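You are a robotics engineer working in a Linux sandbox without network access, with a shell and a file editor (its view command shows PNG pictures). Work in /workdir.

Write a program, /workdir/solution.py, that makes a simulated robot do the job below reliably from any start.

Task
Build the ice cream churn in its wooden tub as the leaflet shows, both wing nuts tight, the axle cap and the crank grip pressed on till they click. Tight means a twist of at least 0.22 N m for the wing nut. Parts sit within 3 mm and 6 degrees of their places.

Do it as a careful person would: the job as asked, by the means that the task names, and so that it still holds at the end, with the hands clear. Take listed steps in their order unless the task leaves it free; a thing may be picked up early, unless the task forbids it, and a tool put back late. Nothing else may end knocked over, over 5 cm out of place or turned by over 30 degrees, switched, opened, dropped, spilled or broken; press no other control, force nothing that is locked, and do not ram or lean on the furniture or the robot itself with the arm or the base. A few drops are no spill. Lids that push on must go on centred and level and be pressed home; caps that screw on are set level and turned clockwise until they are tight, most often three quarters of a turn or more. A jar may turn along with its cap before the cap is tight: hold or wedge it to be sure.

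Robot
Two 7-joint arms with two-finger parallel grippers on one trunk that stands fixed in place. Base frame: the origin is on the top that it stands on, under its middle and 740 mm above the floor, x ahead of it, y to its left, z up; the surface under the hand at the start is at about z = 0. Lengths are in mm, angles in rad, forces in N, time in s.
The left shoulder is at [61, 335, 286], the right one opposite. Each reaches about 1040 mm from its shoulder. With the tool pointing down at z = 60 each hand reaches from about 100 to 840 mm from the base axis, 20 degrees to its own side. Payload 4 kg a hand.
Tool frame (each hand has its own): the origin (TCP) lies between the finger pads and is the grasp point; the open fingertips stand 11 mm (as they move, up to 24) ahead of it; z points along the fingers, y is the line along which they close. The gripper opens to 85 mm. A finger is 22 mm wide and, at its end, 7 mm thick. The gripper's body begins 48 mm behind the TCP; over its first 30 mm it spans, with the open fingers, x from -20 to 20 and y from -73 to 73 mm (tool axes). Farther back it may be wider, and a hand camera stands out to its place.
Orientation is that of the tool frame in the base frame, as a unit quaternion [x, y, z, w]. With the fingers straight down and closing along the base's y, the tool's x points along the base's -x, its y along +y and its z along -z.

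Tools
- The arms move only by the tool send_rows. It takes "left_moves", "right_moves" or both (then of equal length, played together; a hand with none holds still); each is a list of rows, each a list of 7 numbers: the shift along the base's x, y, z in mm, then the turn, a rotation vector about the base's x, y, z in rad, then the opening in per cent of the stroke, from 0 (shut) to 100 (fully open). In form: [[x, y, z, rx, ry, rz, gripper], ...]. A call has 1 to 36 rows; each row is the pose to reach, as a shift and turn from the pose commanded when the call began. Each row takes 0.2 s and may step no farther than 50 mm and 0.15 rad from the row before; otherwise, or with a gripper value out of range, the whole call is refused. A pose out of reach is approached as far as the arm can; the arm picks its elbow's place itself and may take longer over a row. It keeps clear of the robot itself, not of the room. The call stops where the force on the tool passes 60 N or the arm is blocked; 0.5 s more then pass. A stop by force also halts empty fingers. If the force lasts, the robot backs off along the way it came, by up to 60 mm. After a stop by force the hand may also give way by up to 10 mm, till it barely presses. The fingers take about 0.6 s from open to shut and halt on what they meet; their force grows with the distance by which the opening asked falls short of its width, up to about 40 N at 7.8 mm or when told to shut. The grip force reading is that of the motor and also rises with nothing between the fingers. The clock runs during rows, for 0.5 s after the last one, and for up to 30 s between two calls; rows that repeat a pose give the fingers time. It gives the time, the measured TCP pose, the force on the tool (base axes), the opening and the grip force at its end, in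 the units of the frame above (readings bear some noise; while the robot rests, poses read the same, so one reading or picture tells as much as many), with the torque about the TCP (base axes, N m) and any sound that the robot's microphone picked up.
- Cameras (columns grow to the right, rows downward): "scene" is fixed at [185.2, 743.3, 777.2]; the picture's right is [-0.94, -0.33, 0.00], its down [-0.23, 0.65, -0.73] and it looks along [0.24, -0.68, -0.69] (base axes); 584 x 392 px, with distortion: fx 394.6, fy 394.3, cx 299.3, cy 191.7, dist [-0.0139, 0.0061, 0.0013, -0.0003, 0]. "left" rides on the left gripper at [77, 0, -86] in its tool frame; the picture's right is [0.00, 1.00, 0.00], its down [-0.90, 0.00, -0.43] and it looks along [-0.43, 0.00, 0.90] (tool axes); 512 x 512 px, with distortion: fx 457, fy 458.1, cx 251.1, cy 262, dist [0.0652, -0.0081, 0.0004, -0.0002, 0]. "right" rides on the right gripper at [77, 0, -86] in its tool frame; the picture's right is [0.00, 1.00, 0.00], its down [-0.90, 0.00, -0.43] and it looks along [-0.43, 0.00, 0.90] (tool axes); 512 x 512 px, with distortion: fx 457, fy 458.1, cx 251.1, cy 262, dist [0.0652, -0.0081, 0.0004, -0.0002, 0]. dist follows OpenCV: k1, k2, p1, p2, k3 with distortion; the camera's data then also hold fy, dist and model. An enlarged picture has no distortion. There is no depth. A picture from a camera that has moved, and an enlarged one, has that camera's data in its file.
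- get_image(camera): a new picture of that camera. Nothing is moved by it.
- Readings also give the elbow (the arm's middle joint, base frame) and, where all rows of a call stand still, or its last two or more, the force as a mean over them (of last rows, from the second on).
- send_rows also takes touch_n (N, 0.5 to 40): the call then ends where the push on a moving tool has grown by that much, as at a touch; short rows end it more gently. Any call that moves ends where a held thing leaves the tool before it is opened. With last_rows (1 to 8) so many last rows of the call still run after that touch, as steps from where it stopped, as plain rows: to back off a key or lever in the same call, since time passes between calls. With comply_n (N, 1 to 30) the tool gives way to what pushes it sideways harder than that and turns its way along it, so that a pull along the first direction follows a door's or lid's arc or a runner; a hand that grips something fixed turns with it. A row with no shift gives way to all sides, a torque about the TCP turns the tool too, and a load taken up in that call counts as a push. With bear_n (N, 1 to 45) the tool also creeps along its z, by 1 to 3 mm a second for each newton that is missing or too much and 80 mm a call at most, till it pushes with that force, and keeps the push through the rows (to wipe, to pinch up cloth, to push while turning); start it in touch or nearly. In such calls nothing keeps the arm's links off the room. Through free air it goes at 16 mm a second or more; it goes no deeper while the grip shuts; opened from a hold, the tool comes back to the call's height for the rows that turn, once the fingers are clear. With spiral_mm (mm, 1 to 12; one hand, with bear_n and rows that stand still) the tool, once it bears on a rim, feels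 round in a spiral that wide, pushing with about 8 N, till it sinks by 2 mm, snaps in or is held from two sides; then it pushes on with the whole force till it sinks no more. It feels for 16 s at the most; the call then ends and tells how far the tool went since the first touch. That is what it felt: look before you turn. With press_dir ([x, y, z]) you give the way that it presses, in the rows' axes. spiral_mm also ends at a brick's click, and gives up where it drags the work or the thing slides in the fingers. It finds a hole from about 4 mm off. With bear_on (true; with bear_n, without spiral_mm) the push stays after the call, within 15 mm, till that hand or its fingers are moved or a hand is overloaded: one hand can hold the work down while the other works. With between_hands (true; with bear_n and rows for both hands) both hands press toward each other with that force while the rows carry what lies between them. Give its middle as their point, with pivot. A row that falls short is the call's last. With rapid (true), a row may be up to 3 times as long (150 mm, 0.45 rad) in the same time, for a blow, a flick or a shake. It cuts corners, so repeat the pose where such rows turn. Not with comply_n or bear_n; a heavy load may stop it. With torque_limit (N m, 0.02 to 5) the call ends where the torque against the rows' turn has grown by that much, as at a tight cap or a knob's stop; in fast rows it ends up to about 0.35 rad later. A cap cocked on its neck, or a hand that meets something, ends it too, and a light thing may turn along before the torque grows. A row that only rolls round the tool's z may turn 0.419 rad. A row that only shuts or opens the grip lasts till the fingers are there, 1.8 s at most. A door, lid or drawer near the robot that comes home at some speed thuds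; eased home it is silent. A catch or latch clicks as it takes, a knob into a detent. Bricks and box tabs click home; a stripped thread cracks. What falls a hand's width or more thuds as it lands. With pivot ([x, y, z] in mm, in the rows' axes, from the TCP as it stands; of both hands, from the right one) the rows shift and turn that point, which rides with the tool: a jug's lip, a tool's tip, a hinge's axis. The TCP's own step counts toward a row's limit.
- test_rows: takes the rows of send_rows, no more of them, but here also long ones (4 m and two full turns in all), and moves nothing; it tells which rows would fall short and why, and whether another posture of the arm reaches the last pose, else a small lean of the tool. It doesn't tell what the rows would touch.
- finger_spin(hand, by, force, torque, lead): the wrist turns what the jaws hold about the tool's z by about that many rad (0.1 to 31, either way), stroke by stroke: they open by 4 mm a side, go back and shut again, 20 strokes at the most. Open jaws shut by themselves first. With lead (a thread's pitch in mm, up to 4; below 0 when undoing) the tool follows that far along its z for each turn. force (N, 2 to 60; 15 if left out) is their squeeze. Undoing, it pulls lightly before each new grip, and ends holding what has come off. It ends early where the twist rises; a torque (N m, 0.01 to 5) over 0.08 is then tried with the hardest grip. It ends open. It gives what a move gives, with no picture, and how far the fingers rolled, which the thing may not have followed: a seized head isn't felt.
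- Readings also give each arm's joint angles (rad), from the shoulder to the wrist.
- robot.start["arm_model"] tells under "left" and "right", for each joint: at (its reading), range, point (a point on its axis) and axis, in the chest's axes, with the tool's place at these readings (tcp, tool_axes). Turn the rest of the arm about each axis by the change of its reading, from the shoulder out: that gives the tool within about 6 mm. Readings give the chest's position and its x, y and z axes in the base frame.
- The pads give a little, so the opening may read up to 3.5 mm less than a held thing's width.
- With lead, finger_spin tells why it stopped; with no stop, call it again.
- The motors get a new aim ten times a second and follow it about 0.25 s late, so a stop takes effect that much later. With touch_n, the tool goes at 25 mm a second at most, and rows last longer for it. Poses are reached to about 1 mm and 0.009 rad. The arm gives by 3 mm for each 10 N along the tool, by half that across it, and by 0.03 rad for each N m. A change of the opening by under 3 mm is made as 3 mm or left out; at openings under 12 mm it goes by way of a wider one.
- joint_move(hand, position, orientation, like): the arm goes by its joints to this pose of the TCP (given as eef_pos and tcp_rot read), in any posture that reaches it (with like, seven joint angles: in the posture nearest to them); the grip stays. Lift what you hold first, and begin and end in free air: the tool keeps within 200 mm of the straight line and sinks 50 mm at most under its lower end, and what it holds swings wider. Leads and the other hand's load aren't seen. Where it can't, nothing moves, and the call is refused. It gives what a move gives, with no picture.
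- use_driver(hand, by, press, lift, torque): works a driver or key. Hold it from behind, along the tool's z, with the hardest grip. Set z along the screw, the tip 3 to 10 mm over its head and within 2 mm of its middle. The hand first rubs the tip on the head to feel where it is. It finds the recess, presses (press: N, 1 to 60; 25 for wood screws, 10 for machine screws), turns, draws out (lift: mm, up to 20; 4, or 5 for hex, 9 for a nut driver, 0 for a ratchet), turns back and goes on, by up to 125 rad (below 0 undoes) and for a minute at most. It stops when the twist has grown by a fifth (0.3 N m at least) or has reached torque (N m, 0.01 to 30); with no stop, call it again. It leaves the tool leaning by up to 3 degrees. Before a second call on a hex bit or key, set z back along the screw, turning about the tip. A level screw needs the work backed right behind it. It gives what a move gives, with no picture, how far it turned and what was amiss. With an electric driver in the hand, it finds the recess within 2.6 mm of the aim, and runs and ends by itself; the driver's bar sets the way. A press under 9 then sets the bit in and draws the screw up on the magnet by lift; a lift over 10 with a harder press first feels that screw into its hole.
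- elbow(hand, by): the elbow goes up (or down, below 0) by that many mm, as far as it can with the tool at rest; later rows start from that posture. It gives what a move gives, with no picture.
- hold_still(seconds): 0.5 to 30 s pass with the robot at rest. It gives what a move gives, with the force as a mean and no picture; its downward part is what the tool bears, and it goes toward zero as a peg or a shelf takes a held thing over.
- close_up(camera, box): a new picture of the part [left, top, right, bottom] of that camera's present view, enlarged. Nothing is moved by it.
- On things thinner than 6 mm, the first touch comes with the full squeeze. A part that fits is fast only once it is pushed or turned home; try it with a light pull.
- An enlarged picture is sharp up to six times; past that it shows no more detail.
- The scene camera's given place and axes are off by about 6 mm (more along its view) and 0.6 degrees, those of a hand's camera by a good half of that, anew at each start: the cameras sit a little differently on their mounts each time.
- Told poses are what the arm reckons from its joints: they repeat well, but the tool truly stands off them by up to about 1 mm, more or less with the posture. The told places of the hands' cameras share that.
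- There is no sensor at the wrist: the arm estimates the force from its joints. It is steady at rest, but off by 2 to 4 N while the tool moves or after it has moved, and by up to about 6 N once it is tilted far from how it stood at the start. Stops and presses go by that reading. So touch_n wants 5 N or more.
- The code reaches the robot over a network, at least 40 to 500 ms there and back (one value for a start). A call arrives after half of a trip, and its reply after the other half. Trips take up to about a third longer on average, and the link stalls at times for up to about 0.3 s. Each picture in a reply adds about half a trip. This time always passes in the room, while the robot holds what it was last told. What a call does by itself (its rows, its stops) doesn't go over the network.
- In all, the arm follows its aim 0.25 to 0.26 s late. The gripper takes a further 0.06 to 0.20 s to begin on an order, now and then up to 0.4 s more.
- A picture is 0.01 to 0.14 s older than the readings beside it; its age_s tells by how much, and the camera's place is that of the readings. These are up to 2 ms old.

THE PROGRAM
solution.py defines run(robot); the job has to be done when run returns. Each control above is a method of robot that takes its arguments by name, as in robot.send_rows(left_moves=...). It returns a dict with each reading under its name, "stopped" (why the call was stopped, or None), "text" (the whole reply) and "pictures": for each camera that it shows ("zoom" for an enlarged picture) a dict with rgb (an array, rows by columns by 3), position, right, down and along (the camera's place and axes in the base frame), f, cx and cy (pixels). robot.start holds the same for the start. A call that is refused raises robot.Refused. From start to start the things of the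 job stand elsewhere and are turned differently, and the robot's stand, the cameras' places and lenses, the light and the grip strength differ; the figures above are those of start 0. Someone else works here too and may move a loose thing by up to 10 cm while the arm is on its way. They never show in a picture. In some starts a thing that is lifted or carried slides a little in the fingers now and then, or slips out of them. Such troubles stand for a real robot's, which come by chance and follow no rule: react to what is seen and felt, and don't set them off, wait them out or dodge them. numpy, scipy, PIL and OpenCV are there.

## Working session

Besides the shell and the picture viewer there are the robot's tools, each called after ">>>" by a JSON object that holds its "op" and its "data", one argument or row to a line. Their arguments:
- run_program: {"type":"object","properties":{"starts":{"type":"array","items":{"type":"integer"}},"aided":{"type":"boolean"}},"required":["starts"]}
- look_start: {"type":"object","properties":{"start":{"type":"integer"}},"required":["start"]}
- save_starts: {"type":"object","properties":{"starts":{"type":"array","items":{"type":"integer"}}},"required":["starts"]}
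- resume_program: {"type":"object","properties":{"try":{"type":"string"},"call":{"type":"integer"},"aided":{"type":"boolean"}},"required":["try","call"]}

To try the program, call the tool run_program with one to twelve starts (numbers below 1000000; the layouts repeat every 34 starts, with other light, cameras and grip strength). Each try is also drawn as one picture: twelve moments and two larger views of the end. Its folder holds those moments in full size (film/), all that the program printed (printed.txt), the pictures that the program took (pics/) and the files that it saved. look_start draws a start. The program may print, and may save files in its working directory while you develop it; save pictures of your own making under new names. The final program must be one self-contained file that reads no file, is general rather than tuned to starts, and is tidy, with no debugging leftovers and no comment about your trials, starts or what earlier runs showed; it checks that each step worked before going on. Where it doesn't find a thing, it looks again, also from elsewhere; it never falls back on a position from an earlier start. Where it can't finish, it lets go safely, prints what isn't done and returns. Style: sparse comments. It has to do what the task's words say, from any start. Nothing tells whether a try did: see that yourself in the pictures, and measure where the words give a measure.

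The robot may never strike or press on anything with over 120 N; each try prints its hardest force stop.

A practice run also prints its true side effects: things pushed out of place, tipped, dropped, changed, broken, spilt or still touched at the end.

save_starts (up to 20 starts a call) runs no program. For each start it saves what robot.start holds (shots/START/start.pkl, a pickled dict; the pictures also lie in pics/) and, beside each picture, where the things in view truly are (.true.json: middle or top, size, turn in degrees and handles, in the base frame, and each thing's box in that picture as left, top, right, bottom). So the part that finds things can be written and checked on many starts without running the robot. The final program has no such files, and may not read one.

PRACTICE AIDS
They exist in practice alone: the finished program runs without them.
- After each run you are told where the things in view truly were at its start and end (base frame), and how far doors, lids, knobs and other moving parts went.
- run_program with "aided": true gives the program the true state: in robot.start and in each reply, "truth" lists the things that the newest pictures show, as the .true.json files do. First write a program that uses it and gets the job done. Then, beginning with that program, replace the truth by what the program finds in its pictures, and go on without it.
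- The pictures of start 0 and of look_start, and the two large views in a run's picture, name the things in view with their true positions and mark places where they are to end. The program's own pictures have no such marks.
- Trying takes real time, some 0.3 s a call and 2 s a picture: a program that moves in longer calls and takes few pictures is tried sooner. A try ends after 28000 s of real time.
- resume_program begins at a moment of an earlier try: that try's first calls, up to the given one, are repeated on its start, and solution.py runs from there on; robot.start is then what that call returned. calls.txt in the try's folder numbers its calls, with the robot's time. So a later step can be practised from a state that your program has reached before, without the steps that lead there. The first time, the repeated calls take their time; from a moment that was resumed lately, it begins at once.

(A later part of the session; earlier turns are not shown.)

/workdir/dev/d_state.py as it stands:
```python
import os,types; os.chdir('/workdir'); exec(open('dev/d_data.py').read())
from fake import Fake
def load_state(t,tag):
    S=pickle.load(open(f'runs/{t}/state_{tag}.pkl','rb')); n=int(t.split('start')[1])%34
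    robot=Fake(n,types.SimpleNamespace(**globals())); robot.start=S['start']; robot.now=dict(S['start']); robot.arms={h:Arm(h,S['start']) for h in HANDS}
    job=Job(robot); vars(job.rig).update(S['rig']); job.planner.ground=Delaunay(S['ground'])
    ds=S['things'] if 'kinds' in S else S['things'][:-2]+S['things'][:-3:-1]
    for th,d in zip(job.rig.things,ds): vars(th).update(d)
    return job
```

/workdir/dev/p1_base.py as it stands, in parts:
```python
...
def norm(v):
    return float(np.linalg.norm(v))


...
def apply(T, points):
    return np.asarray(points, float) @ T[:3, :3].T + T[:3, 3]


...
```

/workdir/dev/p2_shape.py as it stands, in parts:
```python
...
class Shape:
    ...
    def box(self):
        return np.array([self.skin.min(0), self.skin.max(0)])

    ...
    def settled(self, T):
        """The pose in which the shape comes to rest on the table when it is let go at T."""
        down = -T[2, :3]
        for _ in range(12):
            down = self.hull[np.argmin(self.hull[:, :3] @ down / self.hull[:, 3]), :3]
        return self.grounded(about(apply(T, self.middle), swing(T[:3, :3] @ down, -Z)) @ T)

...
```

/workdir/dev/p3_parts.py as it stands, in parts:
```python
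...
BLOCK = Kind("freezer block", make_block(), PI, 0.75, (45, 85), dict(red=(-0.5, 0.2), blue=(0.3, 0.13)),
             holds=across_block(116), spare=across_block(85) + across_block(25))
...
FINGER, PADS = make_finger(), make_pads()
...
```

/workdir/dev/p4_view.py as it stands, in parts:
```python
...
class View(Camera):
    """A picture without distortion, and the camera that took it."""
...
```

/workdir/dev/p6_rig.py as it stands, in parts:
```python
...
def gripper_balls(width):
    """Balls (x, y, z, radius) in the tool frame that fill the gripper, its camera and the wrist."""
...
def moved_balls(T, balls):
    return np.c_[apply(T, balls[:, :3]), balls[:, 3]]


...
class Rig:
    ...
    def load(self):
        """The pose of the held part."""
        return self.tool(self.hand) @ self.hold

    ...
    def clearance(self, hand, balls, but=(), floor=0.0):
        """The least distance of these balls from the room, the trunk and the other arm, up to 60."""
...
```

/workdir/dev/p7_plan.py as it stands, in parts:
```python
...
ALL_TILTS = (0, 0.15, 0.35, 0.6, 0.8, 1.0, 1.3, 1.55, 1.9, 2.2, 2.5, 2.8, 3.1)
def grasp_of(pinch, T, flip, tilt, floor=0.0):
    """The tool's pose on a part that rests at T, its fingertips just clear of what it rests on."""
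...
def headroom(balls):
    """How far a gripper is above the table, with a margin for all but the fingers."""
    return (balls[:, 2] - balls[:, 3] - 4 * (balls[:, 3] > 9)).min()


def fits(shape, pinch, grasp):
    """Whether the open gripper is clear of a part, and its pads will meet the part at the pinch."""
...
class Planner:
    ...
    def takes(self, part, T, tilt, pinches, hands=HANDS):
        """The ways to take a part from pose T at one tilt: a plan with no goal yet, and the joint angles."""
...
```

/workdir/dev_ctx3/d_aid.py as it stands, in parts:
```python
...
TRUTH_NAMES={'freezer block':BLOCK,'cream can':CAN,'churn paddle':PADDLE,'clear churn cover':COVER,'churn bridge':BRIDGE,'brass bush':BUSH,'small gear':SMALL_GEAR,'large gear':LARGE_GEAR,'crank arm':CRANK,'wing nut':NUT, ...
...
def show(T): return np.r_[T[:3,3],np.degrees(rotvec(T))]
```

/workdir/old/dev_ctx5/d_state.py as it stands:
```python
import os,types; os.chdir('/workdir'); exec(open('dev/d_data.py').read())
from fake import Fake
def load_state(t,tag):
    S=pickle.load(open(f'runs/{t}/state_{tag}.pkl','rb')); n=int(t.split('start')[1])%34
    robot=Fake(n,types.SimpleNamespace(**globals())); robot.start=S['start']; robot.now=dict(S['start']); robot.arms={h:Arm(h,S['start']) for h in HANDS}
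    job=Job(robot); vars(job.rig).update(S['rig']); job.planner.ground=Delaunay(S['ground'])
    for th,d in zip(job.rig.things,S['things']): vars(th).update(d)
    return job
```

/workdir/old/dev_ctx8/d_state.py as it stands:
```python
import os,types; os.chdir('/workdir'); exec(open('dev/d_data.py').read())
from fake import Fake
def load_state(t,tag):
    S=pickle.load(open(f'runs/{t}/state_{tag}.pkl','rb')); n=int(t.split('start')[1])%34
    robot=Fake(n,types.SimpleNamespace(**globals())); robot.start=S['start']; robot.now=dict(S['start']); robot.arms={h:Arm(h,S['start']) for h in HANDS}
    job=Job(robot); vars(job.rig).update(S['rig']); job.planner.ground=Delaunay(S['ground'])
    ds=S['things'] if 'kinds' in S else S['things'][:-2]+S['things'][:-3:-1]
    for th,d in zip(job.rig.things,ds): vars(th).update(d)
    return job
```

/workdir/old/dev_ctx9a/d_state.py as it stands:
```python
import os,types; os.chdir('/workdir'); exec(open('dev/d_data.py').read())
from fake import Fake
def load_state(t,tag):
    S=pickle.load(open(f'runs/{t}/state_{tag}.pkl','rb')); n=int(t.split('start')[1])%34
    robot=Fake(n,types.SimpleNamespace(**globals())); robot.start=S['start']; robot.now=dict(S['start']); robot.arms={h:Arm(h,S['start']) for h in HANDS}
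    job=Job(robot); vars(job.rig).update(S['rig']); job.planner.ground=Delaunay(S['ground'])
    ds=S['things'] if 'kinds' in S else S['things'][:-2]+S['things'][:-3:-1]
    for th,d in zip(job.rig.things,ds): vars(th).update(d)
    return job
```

```bash
cd /workdir; awk '/=== 30/{p=1} p' /tmp/l.txt | awk '/DROP bush/{p=1} /FAILED bush/{p=0} p' | cut -c1-200; echo; awk '/DROP wing nut way/{p=1} /FAILED wing/{p=0} p' /tmp/l.txt | cut -c1-200; awk '/DROP bush way \[ 84/{p=1} /^== /{p=0} p' /tmp/l.txt | cut -c1-200
```

```text
   DROP bush way [-70.  26. 209.  -1.   0. -49.]
!! TROUBLE test drop of bush (way)
   [176] fit_marked bush ok=False seed=[496. 196.  12.] rank=0.2 rel=0.01 at [517.9 210.   -7.7 138.3  20.9 -78.3] lean=119 true-est=[-48.9 -51.3  24. ] yaw=-100.0 tilt=90 5s
   [177] confirm bush d=[-8.3  1.8 12.5 73.8 61.8 61.8] sc=0.24>0.72/189 at [451.8 156.3  12.5  73.8  61.8  61.8] true-est=[ 1.3  0.3 -0.5] yaw=-100.0 tilt=90
       rel=0.85 of 4 lean=90
   [178] confirm bush d=[ 0.5 -0.6 -0.   0.  -0.   0.1] sc=0.61>0.85/35 at [221.6  60.4   7.    4.  -64.7   6.3] true-est=[248.5  95.6   1.1] yaw=-100.0 tilt=90
       rel=0.08 of 1 lean=65
  plan bush left cost=6.4 w=25 tilt=33/57 from [452. 156.  12. -64.  77. -77.] to [440. -98.   0.   0.   0. -60.] cpu=207
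   [179] locate_approach bush d=[ 0.8  0.4 -0.   0.   0.   0.1] sc=0.28>0.78/190 at [452.6 156.7  12.5 -64.3  76.6 -76.6] true-est=[ 0.5 -0.1 -0.5] yaw=-100.0 tilt=90
       rel=1.03
!! TROUBLE Missed the bush is not where it was ['advance', 'pick', 'pick', 'approach']
   [181] fit_marked bush ok=False seed=[496. 196.  12.] rank=0.2 rel=0.01 at [492.4 205.4   1.6  -1.2  64.5   0.1] lean=65 true-est=[-38.5 -50.5   6.6] yaw=-100.0 tilt=90 5s
   [182] confirm bush d=[-11.8   5.8  12.5  73.8  61.7  61.7] sc=0.17>0.85/147 at [452.2 156.   12.5  73.8  61.7  61.7] true-est=[ 1.   0.5 -0.5] yaw=-100.0 tilt=90
       rel=1.01 of 4 lean=90
  plan bush left cost=10.4 w=25 tilt=33/57 from [452. 156.  12.  74.  62.  62.] to [440. -98.   0.   0.   0. 120.] cpu=214
   [183] locate_approach bush d=[ 0.4  1.  -0.   0.   0.   0.2] sc=0.22>0.77/192 at [452.6 157.   12.5  73.7  61.9  61.9] true-est=[ 0.6 -0.5 -0.5] yaw=-100.0 tilt=90
       rel=1.02
!! TROUBLE Missed the bush is not where it was ['advance', 'pick', 'pick', 'approach']
   [185] fit_marked bush ok=True seed=[464. 156.  12.] rank=14.1 rel=0.90 at [452.4 155.8  11.   16.4  87.5   0.9] lean=89 true-est=[0.8 0.8 0.8] yaw=-100.0 tilt=90 5s
  plan bush right cost=11.4 w=25 tilt=49/46 from [452. 156.  11.  89.  45.  82.] to [ 440.  -98.    0.   -0.   -0. -135.] cpu=222
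   [186] locate_approach bush d=[-0.3  1.2 -0.   0.   0.  -0.2] sc=0.24>0.80/184 at [452.1 157.   11.   89.5  45.1  81.4] true-est=[ 1.1 -0.4  0.8] yaw=-100.0 tilt=90
       rel=1.07
!! TROUBLE Missed the bush is not where it was ['advance', 'pick', 'pick', 'approach']
   [188] fit_marked bush ok=False seed=[496. 196.  12.] rank=0.2 rel=0.01 at [497.4 206.   34.  153.7   1.3 -89.1] lean=120 true-est=[-27.6 -50.6 -17.5] yaw=-100.0 tilt=90 5s
   [189] confirm bush d=[-11.5   1.8  12.5  73.8  61.7  61.7] sc=0.19>0.84/142 at [452.7 155.6  12.5  73.8  61.7  61.7] true-est=[ 0.5  0.9 -0.5] yaw=-100.0 tilt=90
       rel=0.73 of 4 lean=90
   [190] confirm bush d=[-11.3   2.3  12.5  73.8  61.7  61.7] sc=0.17>0.85/140 at [452.8 156.7  12.5  73.8  61.7  61.7] true-est=[ 0.4 -0.1 -0.5] yaw=-100.0 tilt=90
       rel=0.77 of 4 lean=90
   [191] confirm bush d=[-12.6   1.2  12.5  73.8  61.8  61.8] sc=0.32>0.90/182 at [451.  156.2  12.5  73.8  61.8  61.8] true-est=[ 2.2  0.4 -0.5] yaw=-100.0 tilt=90
       rel=0.81 of 4 lean=90
   [192] confirm bush d=[ 4.7 -7.  -5.5 69.8 68.5 68.5] sc=0.08>0.20/148 at [537.4 752.1  12.5  68.8 -70.1 -70.1] true-est=[ -66.5 -597.3   -0.5] yaw=-100.0 tilt=90
       rel=0.18 of 3 lean=90
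  plan bush left cost=12.8 w=25 tilt=43/57 from [451. 156.  12. -88.  62. -98.] to [440. -98.   0.   0.   0. 135.] cpu=230
   [193] locate_approach bush d=[ 2.2  1.  -0.   0.   0.  -0. ] sc=0.07>0.75/193 at [453.2 157.1  12.5 -88.1  61.9 -97.6] true-est=[-0.  -0.6 -0.5] yaw=-100.0 tilt=90
       rel=1.00
!! TROUBLE Missed the bush is not where it was ['advance', 'pick', 'pick', 'approach']
   [195] fit_marked bush ok=False seed=[496. 196.  12.] rank=0.2 rel=0.01 at [498.7 208.3  31.8 144.9  14.2 -82.1] lean=120 true-est=[-29.3 -50.8 -15.3] yaw=-100.0 tilt=90 5s
   [196] confirm bush d=[-12.    1.1  12.5  73.8  61.7  61.7] sc=0.18>0.85/149 at [452.3 156.2  12.5  73.8  61.7  61.7] true-est=[ 0.9  0.4 -0.5] yaw=-100.0 tilt=90
       rel=0.61 of 4 lean=90
   [197] confirm bush d=[-11.4   2.2  12.5  73.8  61.7  61.7] sc=0.16>0.85/142 at [452.6 156.6  12.5  73.8  61.7  61.7] true-est=[ 0.6  0.  -0.5] yaw=-100.0 tilt=90
       rel=0.62 of 4 lean=90
   [198] confirm bush d=[-12.3   1.   12.5  73.8  61.7  61.7] sc=0.31>0.90/182 at [451.6 155.8  12.5  73.8  61.7  61.7] true-est=[ 1.6  0.8 -0.5] yaw=-100.0 tilt=90
       rel=0.67 of 4 lean=90
   [199] confirm bush d=[ -5.3   2.   12.5  70.4 -67.5 -67.5] sc=0.05>0.19/138 at [536.9 752.5  12.5  70.4 -67.5 -67.5] true-est=[ -65.9 -597.1   -0.5] yaw=-100.0 tilt=90
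       rel=0.24 of 3 lean=90
   [200] confirm bush d=[ 1.9  0.2  0.  -0.  -0.  -2.3] sc=0.14>0.19/150 at [ 380.9 -288.9    7.    63.5  -41.1  100. ] true-est=[ 77.8 451.4   1.1] yaw=-100.0 tilt=90
       rel=0.05 of 1 lean=65
   [201] confirm bush d=[ 0.1  3.8 -0.   0.   0.  -2.2] sc=0.33>0.44/119 at [ 383.8 -277.6    7.    56.1  -46.7   88.4] true-est=[ 76.7 440.6   1.1] yaw=-100.0 tilt=90
       rel=0.27 of 2 lean=65
   [202] confirm bush d=[ 2.6  4.   0.  -0.  -0.   0. ] sc=0.27>0.54/78 at [463.6 149.   -0.   -0.    0.   -0. ] true-est=[-1.6  6.   3. ] yaw=-100.0 tilt=90
       rel=0.32 of 3 lean=0

   DROP wing nut way [149. -41. 206.  -0.   0. 153.]
!! TROUBLE test drop of wing nut (way)
   [108] confirm wingnut d=[ -0.4   0.1  18.  160.5 -81.5  -0. ] sc=0.31>0.62/208 at [ 303.2  -47.3   18.    94.3 -153.3   -0. ] true-est=[ 0.8 -0.7  0. ] yaw=63.0 tilt=0
       rel=1.14 of 8 lean=180
   [109] confirm wingnut d=[ 1.1  3.   0.   0.  -0.   6.2] sc=0.12>0.25/200 at [475.1  44.5   0.    0.   -0.   86.4] true-est=[-171.1  -92.5   -0. ] yaw=63.0 tilt=0
       rel=0.47 of 8 lean=0
   [110] confirm wingnut d=[  -7.6   -7.6    8.     5.6 -121.5  121. ] sc=0.06>0.35/121 at [ 52.8 -32.4   8.   89.6  12.1 -17.3] true-est=[251.7  -6.6   1. ] yaw=63.0 tilt=0
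       rel=0.24 of 6 lean=90
   [111] confirm wingnut d=[-0.3 -0.6 -0.   0.  -0.  -1.6] sc=0.06>0.10/258 at [459.6  14.3  -0.    0.   -0.  148.3] true-est=[-155.6  -62.3    0. ] yaw=63.0 tilt=0
       rel=0.21 of 7 lean=0
  plan wing nut left cost=5.9 w=16 tilt=37/64 from [ 303.  -47.   18.   94. -153.   -0.] to [ 453.  -94.   15.  -98.  -26. -120.] cpu=204
   [112] locate_approach wingnut d=[-2.6 -6.3  0.  -0.   0.  -0.1] sc=-0.06>0.26/204 at [ 300.5  -53.6   18.    94.2 -153.4   -0. ] true-est=[3.5 5.6 0. ] yaw=63.0 tilt=0
       rel=0.51
!! TROUBLE Missed the wing nut is not where it was ['advance', 'pick', 'pick', 'approach']
   [113] confirm wingnut d=[-0.4  0.2  0.   0.  -0.   0.1] sc=0.31>0.58/220 at [303.2 -47.3  -0.   -0.   -0.   63.2] true-est=[ 0.8 -0.7  0. ] yaw=63.0 tilt=0
       rel=1.03 of 8 lean=0
   [114] confirm wingnut d=[  1.2   1.6  -0.   -0.   -0.  111.2] sc=0.16>0.27/122 at [ 478.7   48.1   -0.     0.     0.  -174.2] true-est=[-174.7  -96.1    0. ] yaw=63.0 tilt=0
       rel=0.00 of 8 lean=0
   [115] confirm wingnut d=[   6.7    4.7    8.   101.8   63.8 -119. ] sc=0.19>0.26/104 at [169.9  73.8   8.   78.6 -46.7 -30.5] true-est=[ 141. -116.    1.] yaw=63.0 tilt=0
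       rel=0.19 of 6 lean=90
   [116] confirm wingnut d=[ 14.2  11.8  10.9  97.7 -47.2  19.6] sc=0.06>0.13/189 at [ 474.2   26.3   10.9  -28.7 -142.3  106.2] true-est=[-168.5  -65.9    0.9] yaw=63.0 tilt=0
       rel=0.20 of 8 lean=108
  plan wing nut left cost=3.5 w=16 tilt=9/9 from [ 303.  -47.   -0.    0.   -0. -117.] to [ 460.  -89.    0.   -0.   -0. -120.] cpu=212
   [117] locate_approach wingnut d=[ 0.8 -0.3  0.   0.  -0.  -0.3] sc=0.10>0.47/223 at [ 303.9  -47.6   -0.     0.    -0.  -117. ] true-est=[ 0.1 -0.4  0. ] yaw=63.0 tilt=0
       rel=0.94
!! TROUBLE Missed the fingers met something at the wing nut ['advance', 'pick', 'pick', 'approach']
   [119] confirm wingnut d=[  -0.5    0.1   18.  -160.5   81.5   -0. ] sc=0.27>0.64/208 at [303.2 -47.1  18.  -94.2 153.4   0. ] true-est=[ 0.8 -0.9  0. ] yaw=63.0 tilt=0
       rel=0.97 of 8 lean=180
   [120] confirm wingnut d=[  9.5   4.4   8.  -94.8 -68.1 114.2] sc=0.11>0.29/106 at [172.2  72.7   8.   88.9 -39.  -65.5] true-est=[ 140.1 -117.1    1. ] yaw=63.0 tilt=0
       rel=0.00 of 8 lean=90
   [121] confirm wingnut d=[-0.4  1.1 -0.  -0.  -0.   9.4] sc=0.17>0.22/196 at [474.9  44.5   0.   -0.    0.   85.7] true-est=[-170.9  -92.5    0. ] yaw=63.0 tilt=0
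       rel=0.41 of 8 lean=0
   [122] confirm wingnut d=[-3.1  3.6  0.  -0.  -0.  34.8] sc=0.08>0.11/241 at [455.8  17.5  -0.    0.   -0.  179. ] true-est=[-151.8  -65.5    0. ] yaw=63.0 tilt=0
       rel=0.23 of 8 lean=0
  plan wing nut left cost=5.8 w=16 tilt=37/50 from [ 303.  -47.   18. -153.  -94.   -0.] to [452. -93.  20. -24.  91.  23.] cpu=221
   [123] locate_approach wingnut d=[-0.8 -3.1  0.   0.  -0.  -0.1] sc=-0.02>0.40/235 at [ 302.4  -50.3   18.  -153.4  -94.1   -0. ] true-est=[1.6 2.3 0. ] yaw=63.0 tilt=0
       rel=0.80
!! TROUBLE Missed the fingers missed the wing nut ['build', 'advance', 'pick', 'pick']
   [125] confirm wingnut d=[-0.3  0.1 -0.   0.  -0.   0. ] sc=0.36>0.60/232 at [307.9 -38.5  -0.   -0.   -0.   63.7] true-est=[ 1.1 -0.5  0. ] yaw=63.0 tilt=0
       rel=0.83 of 8 lean=0
   [126] confirm wingnut d=[-1.  -1.8 -0.   0.  -0.  68.4] sc=0.21>0.24/182 at [475.1  44.9  -0.   -0.   -0.   78.4] true-est=[-166.1  -83.9    0. ] yaw=63.0 tilt=0
       rel=0.33 of 8 lean=0
   [127] confirm wingnut d=[ -4.4  -9.2   8.   -4.7 119.7 118.5] sc=0.06>0.19/176 at [  97.4  -12.3    8.   -18.6 -123.3 -124.5] true-est=[210.7 -35.6   1. ] yaw=63.0 tilt=0
       rel=0.22 of 7 lean=90
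   [128] confirm wingnut d=[ 14.5  -8.3   8.  -93.8  11.8  53.3] sc=0.10>0.16/222 at [ 474.3    6.3    8.    15.4 -110.2 -105.1] true-est=[-161.2  -53.3    1. ] yaw=63.0 tilt=0
       rel=0.22 of 8 lean=90
  plan wing nut left cost=1.9 w=16 tilt=20/20 from [308. -38.  -0.  -0.  -0.  64.] to [460. -89.   0.   0.   0.  60.] cpu=229
   [129] locate_approach wingnut d=[ 0.9 -0.3  0.  -0.   0.   0.1] sc=0.09>0.47/224 at [308.8 -38.8  -0.   -0.   -0.   63.8] true-est=[ 0.2 -0.2  0. ] yaw=63.0 tilt=0
       rel=0.93
   [133] confirm wingnut d=[-0.7  0.4 -0.   0.  -0.   0.1] sc=0.04>0.67/220 at [459.1 -88.1  -0.   -0.   -0.   59. ] true-est=[ 0.9 -0.9  0. ] yaw=59.0 tilt=0
       rel=1.16 of 8 lean=0
   [134] confirm wingnut d=[   2.8   -8.7   10.9   41.  -107.5  -56.7] sc=0.11>0.36/176 at [ 516.  -273.6   10.9 -100.2  -54.7   53.6] true-est=[-48.  181.5   0.9] yaw=59.0 tilt=0
       rel=0.00 of 8 lean=108
   [135] confirm wingnut d=[  9.7  15.6   5.4 -88.5  84.5 -68.2] sc=0.03>0.34/110 at [392.7  33.9  10.9 -28.5 123.2 -84.3] true-est=[  62.1 -116.1    0.9] yaw=59.0 tilt=0
       rel=0.11 of 4 lean=108
   [136] confirm wingnut d=[ 5.9 -5.1  0.   0.  -0.  60. ] sc=0.14>0.29/127 at [ 652.5  -40.2   -0.    -0.     0.  -174.6] true-est=[-192.5  -48.8    0. ] yaw=59.0 tilt=0
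       rel=0.24 of 7 lean=0
  plan wing nut left cost=2.9 w=16 tilt=0/0 from [459. -88.  -0.  -0.  -0.  59.] to [345. -11. 170.  -0.  -0.  90.] cpu=237
   [137] locate_approach wingnut d=[ 0.9 -0.8  0.  -0.   0.  -0.1] sc=0.01>0.59/222 at [460.  -88.9  -0.   -0.    0.   59. ] true-est=[-0.  -0.1  0. ] yaw=59.0 tilt=0
       rel=1.17
== 7 wing nut
== 8 bush
   DROP bush way [ 84.  54. 262.   1.   0. 149.]
!! TROUBLE test drop of bush (way)
   [238] fit_marked bush ok=False seed=[544. 204.  52.] rank=3.6 rel=0.25 at [538.1 203.   60.  -98.9  36.5  62.6] lean=98 true-est=[  50.3 -246.2  -48.8] yaw=40.0 tilt=65 4s
   [239] confirm bush d=[ -4.9   4.6   7.   76.7 -28.4 120.8] sc=0.23>0.81/146 at [579.7 -30.8   7.   76.7 -28.4 120.8] true-est=[-0.8  1.1 -0.9] yaw=40.0 tilt=65
       rel=1.07 of 4 lean=65
  plan bush right cost=3.6 w=25 tilt=30/34 from [580. -31.   7.  61.  28.  44.] to [460. -89.   0.   0.   0. -15.] cpu=400
   [240] locate_approach bush d=[-0.5  0.6 -0.   0.   0.   0.1] sc=0.42>0.81/192 at [579.2 -30.2   7.   60.6  27.9  43.9] true-est=[-0.3  0.5 -0.9] yaw=40.0 tilt=65
       rel=1.08
   [244] confirm bush d=[-0.2 -0.6 -0.  -0.   0.  -0. ] sc=0.64>0.94/141 at [460.7 -88.7  -0.   -0.    0.   -0. ] true-est=[-0.7  0.7  0. ] yaw=-39.0 tilt=0
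       rel=1.30 of 3 lean=0
  plan bush right cost=3.1 w=25 tilt=0/0 from [461. -89.  -0.   0.   0. 135.] to [343. 102. 160.  -0.  -0. 135.] cpu=403
   [245] locate_approach bush d=[ 0.2  0.5  0.  -0.   0.   0. ] sc=0.64>0.85/159 at [460.9 -88.2  -0.    0.    0.  135. ] true-est=[-0.9  0.2  0. ] yaw=-39.0 tilt=0
       rel=1.13
== 9 small gear
== 10 large gear
   DROP large gear mouth [  46.    1.  206.   -0.    0. -180.]
!! TROUBLE test drop of large gear (mouth)
   [272] fit_marked large gear ok=True seed=[345.  58. 196.] rank=21.6 rel=1.02 at [345.1  50.6 178.6  -0.2  -0.1  89.4] lean=0 true-est=[-0.1  0.4 -0.6] yaw=89.0 tilt=0 16s
  plan large gear right cost=1.6 w=18 tilt=0/0 from [345.  51. 179.  -0.   0. 179.] to [345.  51. 178.  -0.  -0. 180.] cpu=432
   [273] locate_approach largegear d=[ 0.1  0.8  0.  -0.   0.   0. ] sc=0.47>0.76/468 at [345.2  51.4 178.6  -0.3   0.1 179.4] true-est=[-0.2 -0.4 -0.6] yaw=89.0 tilt=0
       rel=1.38
== 11 crank
   DROP crank way [  67.   70.  223.    0.   -0. -161.]
!! TROUBLE test drop of crank (way)
   [284] fit_marked crank ok=True seed=[401.  58. 108.] rank=7.8 rel=0.53 at [383.9  66.9 103.1  22.4  96.1 -66.7] lean=91 true-est=[ 10.6  -1.2 -22.5] yaw=41.0 tilt=63 40s
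!! TROUBLE Trouble the crank can't be taken from where it is ['build', 'advance', 'to_stop', 'to_tip']
!! TROUBLE Trouble the crank can't be taken from where it is ['build', 'advance', 'to_stop', 'to_tip']
!! TROUBLE Trouble the crank can't be taken from where it is ['build', 'advance', 'to_stop', 'to_tip']
!! TROUBLE Trouble the crank can't be taken from where it is ['build', 'advance', 'to_stop', 'to_tip']
!! TROUBLE Trouble the crank can't be taken from where it is ['build', 'advance', 'to_stop', 'to_tip']
!! TROUBLE Trouble the crank can't be taken from where it is ['build', 'advance', 'to_stop', 'to_tip']
FAILED crank
!! TROUBLE Trouble stop ['run', 'complete', 'build']
=== 28
== 0 freezer block
   DROP freezer block mouth [   0.   66.   71.    0.   -0. -180.]
!! TROUBLE test drop of freezer block (mouth)
   [40] fit_marked freezer block ok=True seed=[ 398. -168.  108.] rank=9.2 rel=0.98 at [ 397.2 -170.9   12.8   -0.5    0.7  135.5] lean=1 true-est=[-0.   1.2 -0.3] yaw=-45.0 tilt=0 13s
  plan freezer block right cost=3.6 w=48 tilt=1/0 from [ 397. -171.   13.   -1.    1.  135.] to [ 396. -169.   12.    0.    0.  135.] cpu=32
   [41] locate_approach freezerblock d=[ 0.7  0.9  0.   0.  -0.  -0.2] sc=0.40>0.85/50 at [ 397.9 -170.    12.8   -0.5    0.7  135.3] true-est=[-0.7  0.2 -0.3] yaw=-45.0 tilt=0
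       rel=1.13
== 1 freezer block
   DROP freezer block look [ -0. -96. 129.   0.   0.  -0.]
!! TROUBLE test drop of freezer block (look)
   [53] fit_marked freezer block ok=True seed=[ 214. -320.   44.] rank=14.3 rel=0.95 at [ 265.  -350.6    9.9  -69.5  -65.1   61.3] lean=89 true-est=[1.  1.1 0.2] yaw=-97.0 tilt=90 12s
  plan freezer block right cost=5.7 w=48 tilt=37/36 from [ 265. -351.   10.   68.  -73.  -78.] to [293. 161.  12.  69. -69. -69.] cpu=53
< truncated lines 161-264 >
... at [ 419.5 -214.5  -58.4   40.6   78.   -14.8] lean=88 true-est=[-43.9  24.7  86.3] yaw=-128.0 tilt=14 26s
   [114] confirm bridge d=[-0.3 -0.2 -0.   0.   0.  -0. ] sc=0.75>0.75/441 at [ 398.1 -207.6   -0.    -0.     0.  -127.6] true-est=[-2.1  2.6  3.5] yaw=-128.0 tilt=14
       rel=0.79 of 6 lean=0
  plan bridge right cost=3.6 w=10 tilt=9/9 from [ 398. -208.   -0.   -0.    0. -128.] to [346. 162.   0.  -0.  -0. -90.] cpu=219
   [115] locate_approach bridge d=[ 2.1 -1.7 -0.   0.   0.  -0.9] sc=0.53>0.66/377 at [ 400.2 -209.4   -0.    -0.     0.  -128.5] true-est=[-4.2  4.4  3.5] yaw=-128.0 tilt=14
       rel=0.80
!! TROUBLE Missed the fingers met something at the bridge ['advance', 'pick', 'pick', 'approach']
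   [117] fit_marked bridge ok=True seed=[ 386. -228.   44.] rank=11.0 rel=0.59 at [ 419.6 -205.3  -38.1   -7.7   93.2  -66.7] lean=87 true-est=[-43.8  15.8  65.6] yaw=-128.0 tilt=14 26s
!! TROUBLE Trouble the bridge can't be taken from where it is ['build', 'advance', 'to_stop', 'to_tip']
!! TROUBLE Trouble the bridge can't be taken from where it is ['build', 'advance', 'to_stop', 'to_tip']
FAILED bridge
!! TROUBLE Trouble stop ['run', 'complete', 'build']
=== 30
== 0 freezer block
   DROP freezer block look [  0.  11. 129.   0.  -0.   0.]
!! TROUBLE test drop of freezer block (look)
   [50] fit_marked freezer block ok=True seed=[320.  93.  60.] rank=17.6 rel=1.02 at [352.1  91.6  18.5 -30.1 -31.5  82.4] lean=40 true-est=[ 3.8 -0.1 -0.9] yaw=-90.0 tilt=40 21s
  plan freezer block right cost=6.7 w=48 tilt=18/57 from [352.  92.  19.  32. -31. -90.] to [ 410. -158.    0.   -0.   -0. -150.] cpu=45
   [51] locate_approach freezerblock d=[ 4.  -0.4  0.  -0.   0.  -0.2] sc=0.86>0.97/73 at [356.1  91.2  18.5  32.  -30.8 -89.9] true-est=[-0.2  0.2 -0.9] yaw=-90.0 tilt=40
       rel=1.14
   [55] confirm freezerblock d=[ 0.1  0.  -0.   0.  -0.   0. ] sc=0.98>0.98/68 at [ 409.8 -159.4   -0.     0.     0.    32.6] true-est=[1.2 0.4 0.5] yaw=-147.0 tilt=0
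       rel=1.35 of 4 lean=0
   [56] confirm freezerblock d=[ 0.1  0.  -0.   0.   0.   0.1] sc=0.98>0.97/68 at [ 409.8 -159.4   -0.     0.     0.    32.6] true-est=[1.2 0.4 0.5] yaw=-147.0 tilt=0
       rel=1.34 of 3 lean=0
  plan freezer block right cost=2.3 w=48 tilt=0/0 from [ 410. -159.   -0.   -0.    0. -147.] to [410. 100.  12.  -0.   0. -90.] cpu=50
   [57] locate_approach freezerblock d=[ 0.   0.2 -0.   0.   0.   0.2] sc=0.86>0.86/69 at [ 409.9 -159.1   -0.    -0.     0.  -147.3] true-est=[1.1 0.1 0.5] yaw=-147.0 tilt=0
       rel=1.15
== 1 freezer block
   DROP freezer block way [ -5.  12. 192.  -0.  -0. 170.]
!! TROUBLE test drop of freezer block (way)
   [67] fit_marked freezer block ok=True seed=[360. 108.  60.] rank=12.4 rel=1.01 at [ 354.3  104.8   12.2   -0.2   -0.1 -103. ] lean=0 true-est=[0.6 1.  0.3] yaw=77.0 tilt=0 19s
  plan freezer block right cost=1.8 w=48 tilt=0/0 from [354. 105.  12.  -0.   0.  77.] to [278. 100.  12.   0.   0.  90.] cpu=74
   [68] locate_approach freezerblock d=[ 0.2  0.7 -0.  -0.  -0.   0.4] sc=0.65>0.85/69 at [354.4 105.5  12.2  -0.1   0.2  77.4] true-est=[0.5 0.3 0.3] yaw=77.0 tilt=0
       rel=1.14
== 2 cream can
   DROP cream can way [  0.  -0. 188.  -0.  -0.  30.]
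!! TROUBLE test drop of cream can (way)
   [78] fit_marked cream can ok=True seed=[344. 108.  84.] rank=23.5 rel=1.57 at [344.4  99.7  12.8  -0.3  -0.  -87.2] lean=0 true-est=[ 1.4  1.1 -0.8] yaw=112.0 tilt=0 8s
  plan cream can right cost=0.0 w=4 tilt=0/0 from [344. 100.  13.   0.   0. 123.] to [344. 100.  12.   0.  -0. 120.] cpu=89
   [79] locate_approach creamcan d=[ 0.6  0.5  0.  -0.  -0.  -0. ] sc=0.78>0.96/186 at [345.  100.2  12.8   0.    0.3 122.8] true-est=[ 0.8  0.6 -0.8] yaw=112.0 tilt=0
       rel=1.65
== 3 paddle
   DROP paddle mouth [  0.  -1. 135.  -0.   0.  60.]
!! TROUBLE test drop of paddle (mouth)
   [93] fit_marked paddle ok=True seed=[344. 101. 108.] rank=15.5 rel=1.09 at [345.  100.6  15.8  -0.1   0.1 -32.4] lean=0 true-est=[0.9 1.2 0.7] yaw=-32.0 tilt=0 42s
  plan paddle right cost=0.0 w=10 tilt=0/0 from [345. 101.  16.   0.   0. 148.] to [345. 101.  17.   0.  -0. 150.] cpu=147
   [94] locate_approach paddle d=[ 0.7  0.2  0.  -0.   0.  -0. ] sc=0.53>0.70/190 at [345.7 100.8  15.8   0.1   0.2 147.6] true-est=[0.2 1.  0.7] yaw=-32.0 tilt=0
       rel=1.27
== 4 cover
   DROP cover over [  0.   2. 203.  -0.   0. -15.]
!! TROUBLE test drop of cover (over)
   [110] fit_marked cover ok=True seed=[344. 101. 148.] rank=22.1 rel=1.49 at [344.8  99.7 134.5   0.3   0.6 175.3] lean=0 true-est=[1.2 0.2 0. ] yaw=-19.0 tilt=0 7s
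  plan cover right cost=0.0 w=28 tilt=0/0 from [345. 100. 134.  -0.   0. -35.] to [346. 101. 134.   0.   0. -30.] cpu=167
   [111] locate_approach cover d=[ 0.3  0.5  0.  -0.   0.   0. ] sc=0.78>0.88/197 at [345.  100.2 134.5  -0.4   0.1 -34.7] true-est=[ 0.9 -0.3  0. ] yaw=-19.0 tilt=0
       rel=1.69
== 5 bridge
== 6 wing nut
   DROP wing nut mouth [112.   0. 179.   0.  -0.  68.]
!! TROUBLE test drop of wing nut (mouth)
   [134] fit_marked wing nut ok=True seed=[345. -12. 180.] rank=12.9 rel=0.93 at [344.3 -12.6 177.8  -0.2   0.5 158.5] lean=0 true-est=[ 0.7  0.6 -0.8] yaw=158.0 tilt=0 16s
  plan wing nut right cost=3.4 w=16 tilt=0/0 from [344. -13. 178.  -0.  -0. -21.] to [345. -12. 170.  -0.   0. -90.] cpu=190
   [135] locate_approach wingnut d=[ 0.2  1.   0.  -0.   0.   0. ] sc=0.12>0.69/223 at [344.5 -11.6 177.8  -0.3  -0.2 -21.4] true-est=[ 0.5 -0.4 -0.8] yaw=158.0 tilt=0
       rel=1.37
== 7 wing nut
== 8 bush
   DROP bush way [-70.  26. 209.  -1.   0. -49.]
!! TROUBLE test drop of bush (way)
   [176] fit_marked bush ok=False seed=[496. 196.  12.] rank=0.2 rel=0.01 at [517.9 210.   -7.7 138.3  20.9 -78.3] lean=119 true-est=[-48.9 -51.3  24. ] yaw=-100.0 tilt=90 5s
   [177] confirm bush d=[-8.3  1.8 12.5 73.8 61.8 61.8] sc=0.24>0.72/189 at [451.8 156.3  12.5  73.8  61.8  61.8] true-est=[ 1.3  0.3 -0.5] yaw=-100.0 tilt=90
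       rel=0.85 of 4 lean=90
   [178] confirm bush d=[ 0.5 -0.6 -0.   0.  -0.   0.1] sc=0.61>0.85/35 at [221.6  60.4   7.    4.  -64.7   6.3] true-est=[248.5  95.6   1.1] yaw=-100.0 tilt=90
       rel=0.08 of 1 lean=65
  plan bush left cost=6.4 w=25 tilt=33/57 from [452. 156.  12. -64.  77. -77.] to [440. -98.   0.   0.   0. -60.] cpu=207
   [179] locate_approach bush d=[ 0.8  0.4 -0.   0.   0.   0.1] sc=0.28>0.78/190 at [452.6 156.7  12.5 -64.3  76.6 -76.6] true-est=[ 0.5 -0.1 -0.5] yaw=-100.0 tilt=90
       rel=1.03
!! TROUBLE Missed the bush is not where it was ['advance', 'pick', 'pick', 'approach']
   [181] fit_marked bush ok=False seed=[496. 196.  12.] rank=0.2 rel=0.01 at [492.4 205.4   1.6  -1.2  64.5   0.1] lean=65 true-est=[-38.5 -50.5   6.6] yaw=-100.0 tilt=90 5s
   [182] confirm bush d=[-11.8   5.8  12.5  73.8  61.7  61.7] sc=0.17>0.85/147 at [452.2 156.   12.5  73.8  61.7  61.7] true-est=[ 1.   0.5 -0.5] yaw=-100.0 tilt=90
       rel=1.01 of 4 lean=90
  plan bush left cost=10.4 w=25 tilt=33/57 from [452. 156.  12.  74.  62.  62.] to [440. -98.   0.   0.   0. 120.] cpu=214
   [183] locate_approach bush d=[ 0.4  1.  -0.   0.   0.   0.2] sc=0.22>0.77/192 at [452.6 157.   12.5  73.7  61.9  61.9] true-est=[ 0.6 -0.5 -0.5] yaw=-100.0 tilt=90
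       rel=1.02
!! TROUBLE Missed the bush is not where it was ['advance', 'pick', 'pick', 'approach']
   [185] fit_marked bush ok=True seed=[464. 156.  12.] rank=14.1 rel=0.90 at [452.4 155.8  11.   16.4  87.5   0.9] lean=89 true-est=[0.8 0.8 0.8] yaw=-100.0 tilt=90 5s
  plan bush right cost=11.4 w=25 tilt=49/46 from [452. 156.  11.  89.  45.  82.] to [ 440.  -98.    0.   -0.   -0. -135.] cpu=222
   [186] locate_approach bush d=[-0.3  1.2 -0.   0.   0.  -0.2] sc=0.24>0.80/184 at [452.1 157.   11.   89.5  45.1  81.4] true-est=[ 1.1 -0.4  0.8] yaw=-100.0 tilt=90
       rel=1.07
!! TROUBLE Missed the bush is not where it was ['advance', 'pick', 'pick', 'approach']
   [188] fit_marked bush ok=False seed=[496. 196.  12.] rank=0.2 rel=0.01 at [497.4 206.   34.  153.7   1.3 -89.1] lean=120 true-est=[-27.6 -50.6 -17.5] yaw=-100.0 tilt=90 5s
   [189] confirm bush d=[-11.5   1.8  12.5  73.8  61.7  61.7] sc=0.19>0.84/142 at [452.7 155.6  12.5  73.8  61.7  61.7] true-est=[ 0.5  0.9 -0.5] yaw=-100.0 tilt=90
       rel=0.73 of 4 lean=90
   [190] confirm bush d=[-11.3   2.3  12.5  73.8  61.7  61.7] sc=0.17>0.85/140 at [452.8 156.7  12.5  73.8  61.7  61.7] true-est=[ 0.4 -0.1 -0.5] yaw=-100.0 tilt=90
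       rel=0.77 of 4 lean=90
   [191] confirm bush d=[-12.6   1.2  12.5  73.8  61.8  61.8] sc=0.32>0.90/182 at [451.  156.2  12.5  73.8  61.8  61.8] true-est=[ 2.2  0.4 -0.5] yaw=-100.0 tilt=90
       rel=0.81 of 4 lean=90
   [192] confirm bush d=[ 4.7 -7.  -5.5 69.8 68.5 68.5] sc=0.08>0.20/148 at [537.4 752.1  12.5  68.8 -70.1 -70.1] true-est=[ -66.5 -597.3   -0.5] yaw=-100.0 tilt=90
       rel=0.18 of 3 lean=90
  plan bush left cost=12.8 w=25 tilt=43/57 from [451. 156.  12. -88.  62. -98.] to [440. -98.   0.   0.   0. 135.] cpu=230
   [193] locate_approach bush d=[ 2.2  1.  -0.   0.   0.  -0. ] sc=0.07>0.75/193 at [453.2 157.1  12.5 -88.1  61.9 -97.6] true-est=[-0.  -0.6 -0.5] yaw=-100.0 tilt=90
       rel=1.00
!! TROUBLE Missed the bush is not where it was ['advance', 'pick', 'pick', 'approach']
   [195] fit_marked bush ok=False seed=[496. 196.  12.] rank=0.2 rel=0.01 at [498.7 208.3  31.8 144.9  14.2 -82.1] lean=120 true-est=[-29.3 -50.8 -15.3] yaw=-100.0 tilt=90 5s
   [196] confirm bush d=[-12.    1.1  12.5  73.8  61.7  61.7] sc=0.18>0.85/149 at [452.3 156.2  12.5  73.8  61.7  61.7] true-est=[ 0.9  0.4 -0.5] yaw=-100.0 tilt=90
       rel=0.61 of 4 lean=90
   [197] confirm bush d=[-11.4   2.2  12.5  73.8  61.7  61.7] sc=0.16>0.85/142 at [452.6 156.6  12.5  73.8  61.7  61.7] true-est=[ 0.6  0.  -0.5] yaw=-100.0 tilt=90
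       rel=0.62 of 4 lean=90
   [198] confirm bush d=[-12.3   1.   12.5  73.8  61.7  61.7] sc=0.31>0.90/182 at [451.6 155.8  12.5  73.8  61.7  61.7] true-est=[ 1.6  0.8 -0.5] yaw=-100.0 tilt=90
       rel=0.67 of 4 lean=90
   [199] confirm bush d=[ -5.3   2.   12.5  70.4 -67.5 -67.5] sc=0.05>0.19/138 at [536.9 752.5  12.5  70.4 -67.5 -67.5] true-est=[ -65.9 -597.1   -0.5] yaw=-100.0 tilt=90
       rel=0.24 of 3 lean=90
   [200] confirm bush d=[ 1.9  0.2  0.  -0.  -0.  -2.3] sc=0.14>0.19/150 at [ 380.9 -288.9    7.    63.5  -41.1  100. ] true-est=[ 77.8 451.4   1.1] yaw=-100.0 tilt=90
       rel=0.05 of 1 lean=65
   [201] confirm bush d=[ 0.1  3.8 -0.   0.   0.  -2.2] sc=0.33>0.44/119 at [ 383.8 -277.6    7.    56.1  -46.7   88.4] true-est=[ 76.7 440.6   1.1] yaw=-100.0 tilt=90
       rel=0.27 of 2 lean=65
   [202] confirm bush d=[ 2.6  4.   0.  -0.  -0.   0. ] sc=0.27>0.54/78 at [463.6 149.   -0.   -0.    0.   -0. ] true-est=[-1.6  6.   3. ] yaw=-100.0 tilt=90
       rel=0.32 of 3 lean=0
FAILED bush
== 9 small gear
== 10 large gear
== 11 crank
   DROP crank way [126.  38. 227.  -0.   0. 151.]
!! TROUBLE test drop of crank (way)
   [226] fit_marked crank ok=True seed=[423.  19.  28.] rank=12.3 rel=0.77 at [381.4  15.8  56.4  69.9  45.8 -17.6] lean=83 true-est=[ -0.9  -1.4 -25.5] yaw=21.0 tilt=90 37s
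  plan crank right cost=8.1 w=8 tilt=9/64 from [381.  16.  56.  70.  46. -18.] to [ 439. -120.    9.   12.   -9. -164.] cpu=290
   [227] locate_approach crank d=[  8.3 -15.6   0.   -0.    0.   15.9] sc=0.07>0.19/315 at [389.7   0.2  56.4  62.6  54.7  -4.6] true-est=[-10.6   7.2 -25.5] yaw=21.0 tilt=90
       rel=0.23
!! TROUBLE Missed the crank is not where it was ['advance', 'pick', 'pick', 'approach']
   [228] fit_marked crank ok=True seed=[423.  19.  28.] rank=11.7 rel=0.75 at [378.5  14.3  53.1  71.6  42.8 -13.7] lean=83 true-est=[  0.7  -0.6 -24. ] yaw=21.0 tilt=90 39s
  plan crank right cost=10.8 w=8 tilt=19/64 from [378.  14.  53.  72.  43. -14.] to [ 434. -110.    6.    9.  -10. -142.] cpu=332
   [229] locate_approach crank d=[10.4 -8.3  0.  -0.  -0.  15.3] sc=0.07>0.26/314 at [388.9   6.   53.1  65.1  51.8  -1.1] true-est=[-10.8   0.6 -24. ] yaw=21.0 tilt=90
       rel=0.32
!! TROUBLE Missed the crank is not where it was ['advance', 'pick', 'pick', 'approach']
   [230] fit_marked crank ok=True seed=[431.  27.  28.] rank=10.2 rel=0.75 at [391.   11.6 -24.   90.3 -20.7  59.4] lean=87 true-est=[-7.4 -0.1 16.5] yaw=21.0 tilt=90 36s
  plan crank right cost=7.0 w=8 tilt=42/46 from [391.  12. -24.  90. -21.  59.] to [ 410. -128.    0.   -0.   -0.  -90.] cpu=370
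   [231] locate_approach crank d=[ 6.4 -5.   0.   0.   0.  -4.9] sc=0.02>0.12/301 at [397.3   6.6 -24.   88.6 -24.3  55.7] true-est=[-13.2   6.7  16.5] yaw=21.0 tilt=90
       rel=0.15
!! TROUBLE Missed the crank is not where it was ['advance', 'pick', 'pick', 'approach']
   [232] fit_marked crank ok=True seed=[423.  19.  28.] rank=12.6 rel=0.78 at [383.8  17.2  58.9  68.5  47.9 -20.4] lean=83 true-est=[ -2.3  -2.3 -27. ] yaw=21.0 tilt=90 37s
  plan crank right cost=16.0 w=8 tilt=9/64 from [384.  17.  59.  69.  48. -20.] to [ 439. -120.    9.   12.   -9. -164.] cpu=409
   [233] locate_approach crank d=[  9.6 -16.8   0.    0.    0.   16. ] sc=0.05>0.19/315 at [393.4   0.4  58.9  60.9  56.6  -7.3] true-est=[-13.5   7.7 -27. ] yaw=21.0 tilt=90
       rel=0.24
!! TROUBLE Missed the crank is not where it was ['advance', 'pick', 'pick', 'approach']
   [234] fit_marked crank ok=True seed=[431.  27.  28.] rank=12.6 rel=0.84 at [379.7  12.3  37.1  75.5  37.1  -6.3] lean=84 true-est=[ -2.5  -0.1 -11.2] yaw=21.0 tilt=90 38s
!! TROUBLE Trouble the crank can't be taken from where it is ['build', 'advance', 'to_stop', 'to_tip']
!! TROUBLE Trouble the crank can't be taken from where it is ['build', 'advance', 'to_stop', 'to_tip']
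FAILED crank
!! TROUBLE Trouble stop ['run', 'complete', 'build']
   DROP bush way [ 84.  54. 262.   1.   0. 149.]
!! TROUBLE test drop of bush (way)
   [238] fit_marked bush ok=False seed=[544. 204.  52.] rank=3.6 rel=0.25 at [538.1 203.   60.  -98.9  36.5  62.6] lean=98 true-est=[  50.3 -246.2  -48.8] yaw=40.0 tilt=65 4s
   [239] confirm bush d=[ -4.9   4.6   7.   76.7 -28.4 120.8] sc=0.23>0.81/146 at [579.7 -30.8   7.   76.7 -28.4 120.8] true-est=[-0.8  1.1 -0.9] yaw=40.0 tilt=65
       rel=1.07 of 4 lean=65
  plan bush right cost=3.6 w=25 tilt=30/34 from [580. -31.   7.  61.  28.  44.] to [460. -89.   0.   0.   0. -15.] cpu=400
   [240] locate_approach bush d=[-0.5  0.6 -0.   0.   0.   0.1] sc=0.42>0.81/192 at [579.2 -30.2   7.   60.6  27.9  43.9] true-est=[-0.3  0.5 -0.9] yaw=40.0 tilt=65
       rel=1.08
   [244] confirm bush d=[-0.2 -0.6 -0.  -0.   0.  -0. ] sc=0.64>0.94/141 at [460.7 -88.7  -0.   -0.    0.   -0. ] true-est=[-0.7  0.7  0. ] yaw=-39.0 tilt=0
       rel=1.30 of 3 lean=0
  plan bush right cost=3.1 w=25 tilt=0/0 from [461. -89.  -0.   0.   0. 135.] to [343. 102. 160.  -0.  -0. 135.] cpu=403
   [245] locate_approach bush d=[ 0.2  0.5  0.  -0.   0.   0. ] sc=0.64>0.85/159 at [460.9 -88.2  -0.    0.    0.  135. ] true-est=[-0.9  0.2  0. ] yaw=-39.0 tilt=0
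       rel=1.13
```

```bash
cd /workdir; cat > dev/d_fm.py <<'EOF'
exec(open('/workdir/dev/d_state.py').read())
KINDS={k.name.replace(' ',''):k for k in TRUTH_NAMES.values()}
def unpack(p): return View(dict(rgb=cv2.imdecode(p['png'],1),f=p['f'],cx=p['centre'][0],cy=p['centre'][1]),p['T'],[(FINGER,T) for T in p['fingers']])
def fm(f):
    r=pickle.load(open(f,'rb')); r['kind']=k=KINDS[r['name']]; r['f']=f[5:-4]
    for n in('others','loose'): r[n]=[(KINDS[a].shape,T) for a,T in r.get(n,[])]
    return r
def terr(r,T):
    k=r['kind']; c=[(np.array(t['centre'])-apply(T,k.shape.box.mean(0)),t) for t in (r['truth2'] or [])+(r['truth'] or []) if TRUTH_NAMES.get(t['name']) is k]
    return min(c,key=lambda x:norm(x[0])) if c else (np.full(3,999.),dict(tilt=-1))
EOF
cat > /tmp/o2.py <<'EOF'
exec(open('/workdir/dev/d_fm.py').read())
job=load_state('034_start27',1); r=fm('runs/034_start27/fm044.pkl'); rig=job.rig
for t in rig.things: print(t.name, None if t.T is None else show(t.T).round())
part=[p for p in job.scout.parts if p.kind is BLOCK][0]
part.T=BLOCK.shape.settled(r['F']); print(show(part.T), apply(part.T,[(0,0,0),(0,0,131)]))
for tilt in ALL_TILTS:
    print(tilt,[(t[0].hand,t[0].width,round(t[0].cost,1)) for t in job.planner.takes(part,part.T,tilt,BLOCK.holds+BLOCK.spare)])
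for p in BLOCK.holds+BLOCK.spare:
  if p.width==48:
    g=grasp_of(p,part.T,0,1.55); g=min([grasp_of(p,part.T,0,a) for a in (1.55,-1.55)],key=lambda g:(part.T@g)[2,2])
    balls=moved_balls(part.T@g,gripper_balls(64))
    print(p.middle,fits(BLOCK.shape,p,g),headroom(balls),{t.name:round(rig.clearance('left',balls,[x for x in rig.things if x is not t],-60),1) for t in rig.things if t.T is not None and t is not part and rig.clearance('left',balls,[x for x in rig.things if x is not t],-60)<10})
EOF
python3 /tmp/o2.py
```

```text
tub [345. 100.  -0.   0.  -0. -90.]
leaflet [746. 164.  -0.  -0.  -0. -92.]
freezer block [442. 253.  12. -98.  38. -29.]
freezer block [557. 462.  -0.   0.   0.  56.]
cream can [353. 298.   0.   0.   0.  -0.]
paddle [ 331. -151.    0.    0.    0.  137.]
cover [351. 517.   0.   0.   0.  -0.]
bridge [ 640. -195.   -0.   -0.   -0.   46.]
wing nut [461. 320.  -0.   0.   0. 180.]
wing nut [ 313. -269.   -0.   -0.    0.  -84.]
bush [543. 203.  -0.  -0.  -0.  -0.]
small gear [196. 342.  -0.   0.   0. 114.]
large gear [510.  38.  -0.   0.  -0.  46.]
crank [ 501. -267.   -0.    0.   -0.  170.]
crank grip [158.  51.  10. -84.  10.  22.]
axle cap [130.   9.  -0.   0.   0.  -0.]
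[459.72 209.7   11.   -78.59  52.21 -52.21] [[459.72 209.7   11.  ]
 [580.48 260.47  11.  ]]
0 []
0.15 []
0.35 []
0.6 []
0.8 [('left', 48, np.float64(4.5)), ('left', 48, np.float64(6.2)), ('left', 48, np.float64(4.5)), ('left', 48, np.float64(6.2))]
1.0 [('left', 48, np.float64(3.2)), ('left', 48, np.float64(4.9)), ('left', 48, np.float64(3.2)), ('left', 48, np.float64(4.9))]
1.3 [('left', 48, np.float64(2.8)), ('left', 48, np.float64(3.8)), ('left', 48, np.float64(2.8)), ('left', 48, np.float64(3.8)), ('left', 48, np.float64(2.6)), ('left', 48, np.float64(4.0)), ('left', 48, np.float64(2.6)), ('left', 48, np.float64(4.0))]
1.55 [('left', 48, np.float64(1.8)), ('left', 48, np.float64(2.9)), ('left', 48, np.float64(1.8)), ('left', 48, np.float64(2.9)), ('left', 48, np.float64(2.3)), ('right', 48, np.float64(1.0)), ('left', 48, np.float64(2.3)), ('right', 48, np.float64(1.0))]
1.9 [('left', 48, np.float64(2.7)), ('right', 48, np.float64(1.0)), ('left', 48, np.float64(2.7)), ('right', 48, np.float64(1.7)), ('left', 48, np.float64(2.7)), ('right', 48, np.float64(1.0)), ('left', 48, np.float64(2.7)), ('right', 48, np.float64(1.7)), ('left', 48, np.float64(6.6)), ('right', 48, np.float64(4.0)), ('left', 48, np.float64(6.6)), ('right', 48, np.float64(4.0))]
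2.2 [('left', 48, np.float64(4.6)), ('right', 48, np.float64(2.3)), ('left', 48, np.float64(6.8)), ('right', 48, np.float64(2.8)), ('left', 48, np.float64(4.6)), ('right', 48, np.float64(2.3)), ('left', 48, np.float64(6.8)), ('right', 48, np.float64(2.8))]
2.5 []
2.8 []
3.1 []
(0, 0, 116) True 5.39206013279631 {}
(0, 0, 85) True 5.392060132796313 {'bush': np.float64(-3.5)}
(0, 0, 25) True 5.392060132796313 {}
```

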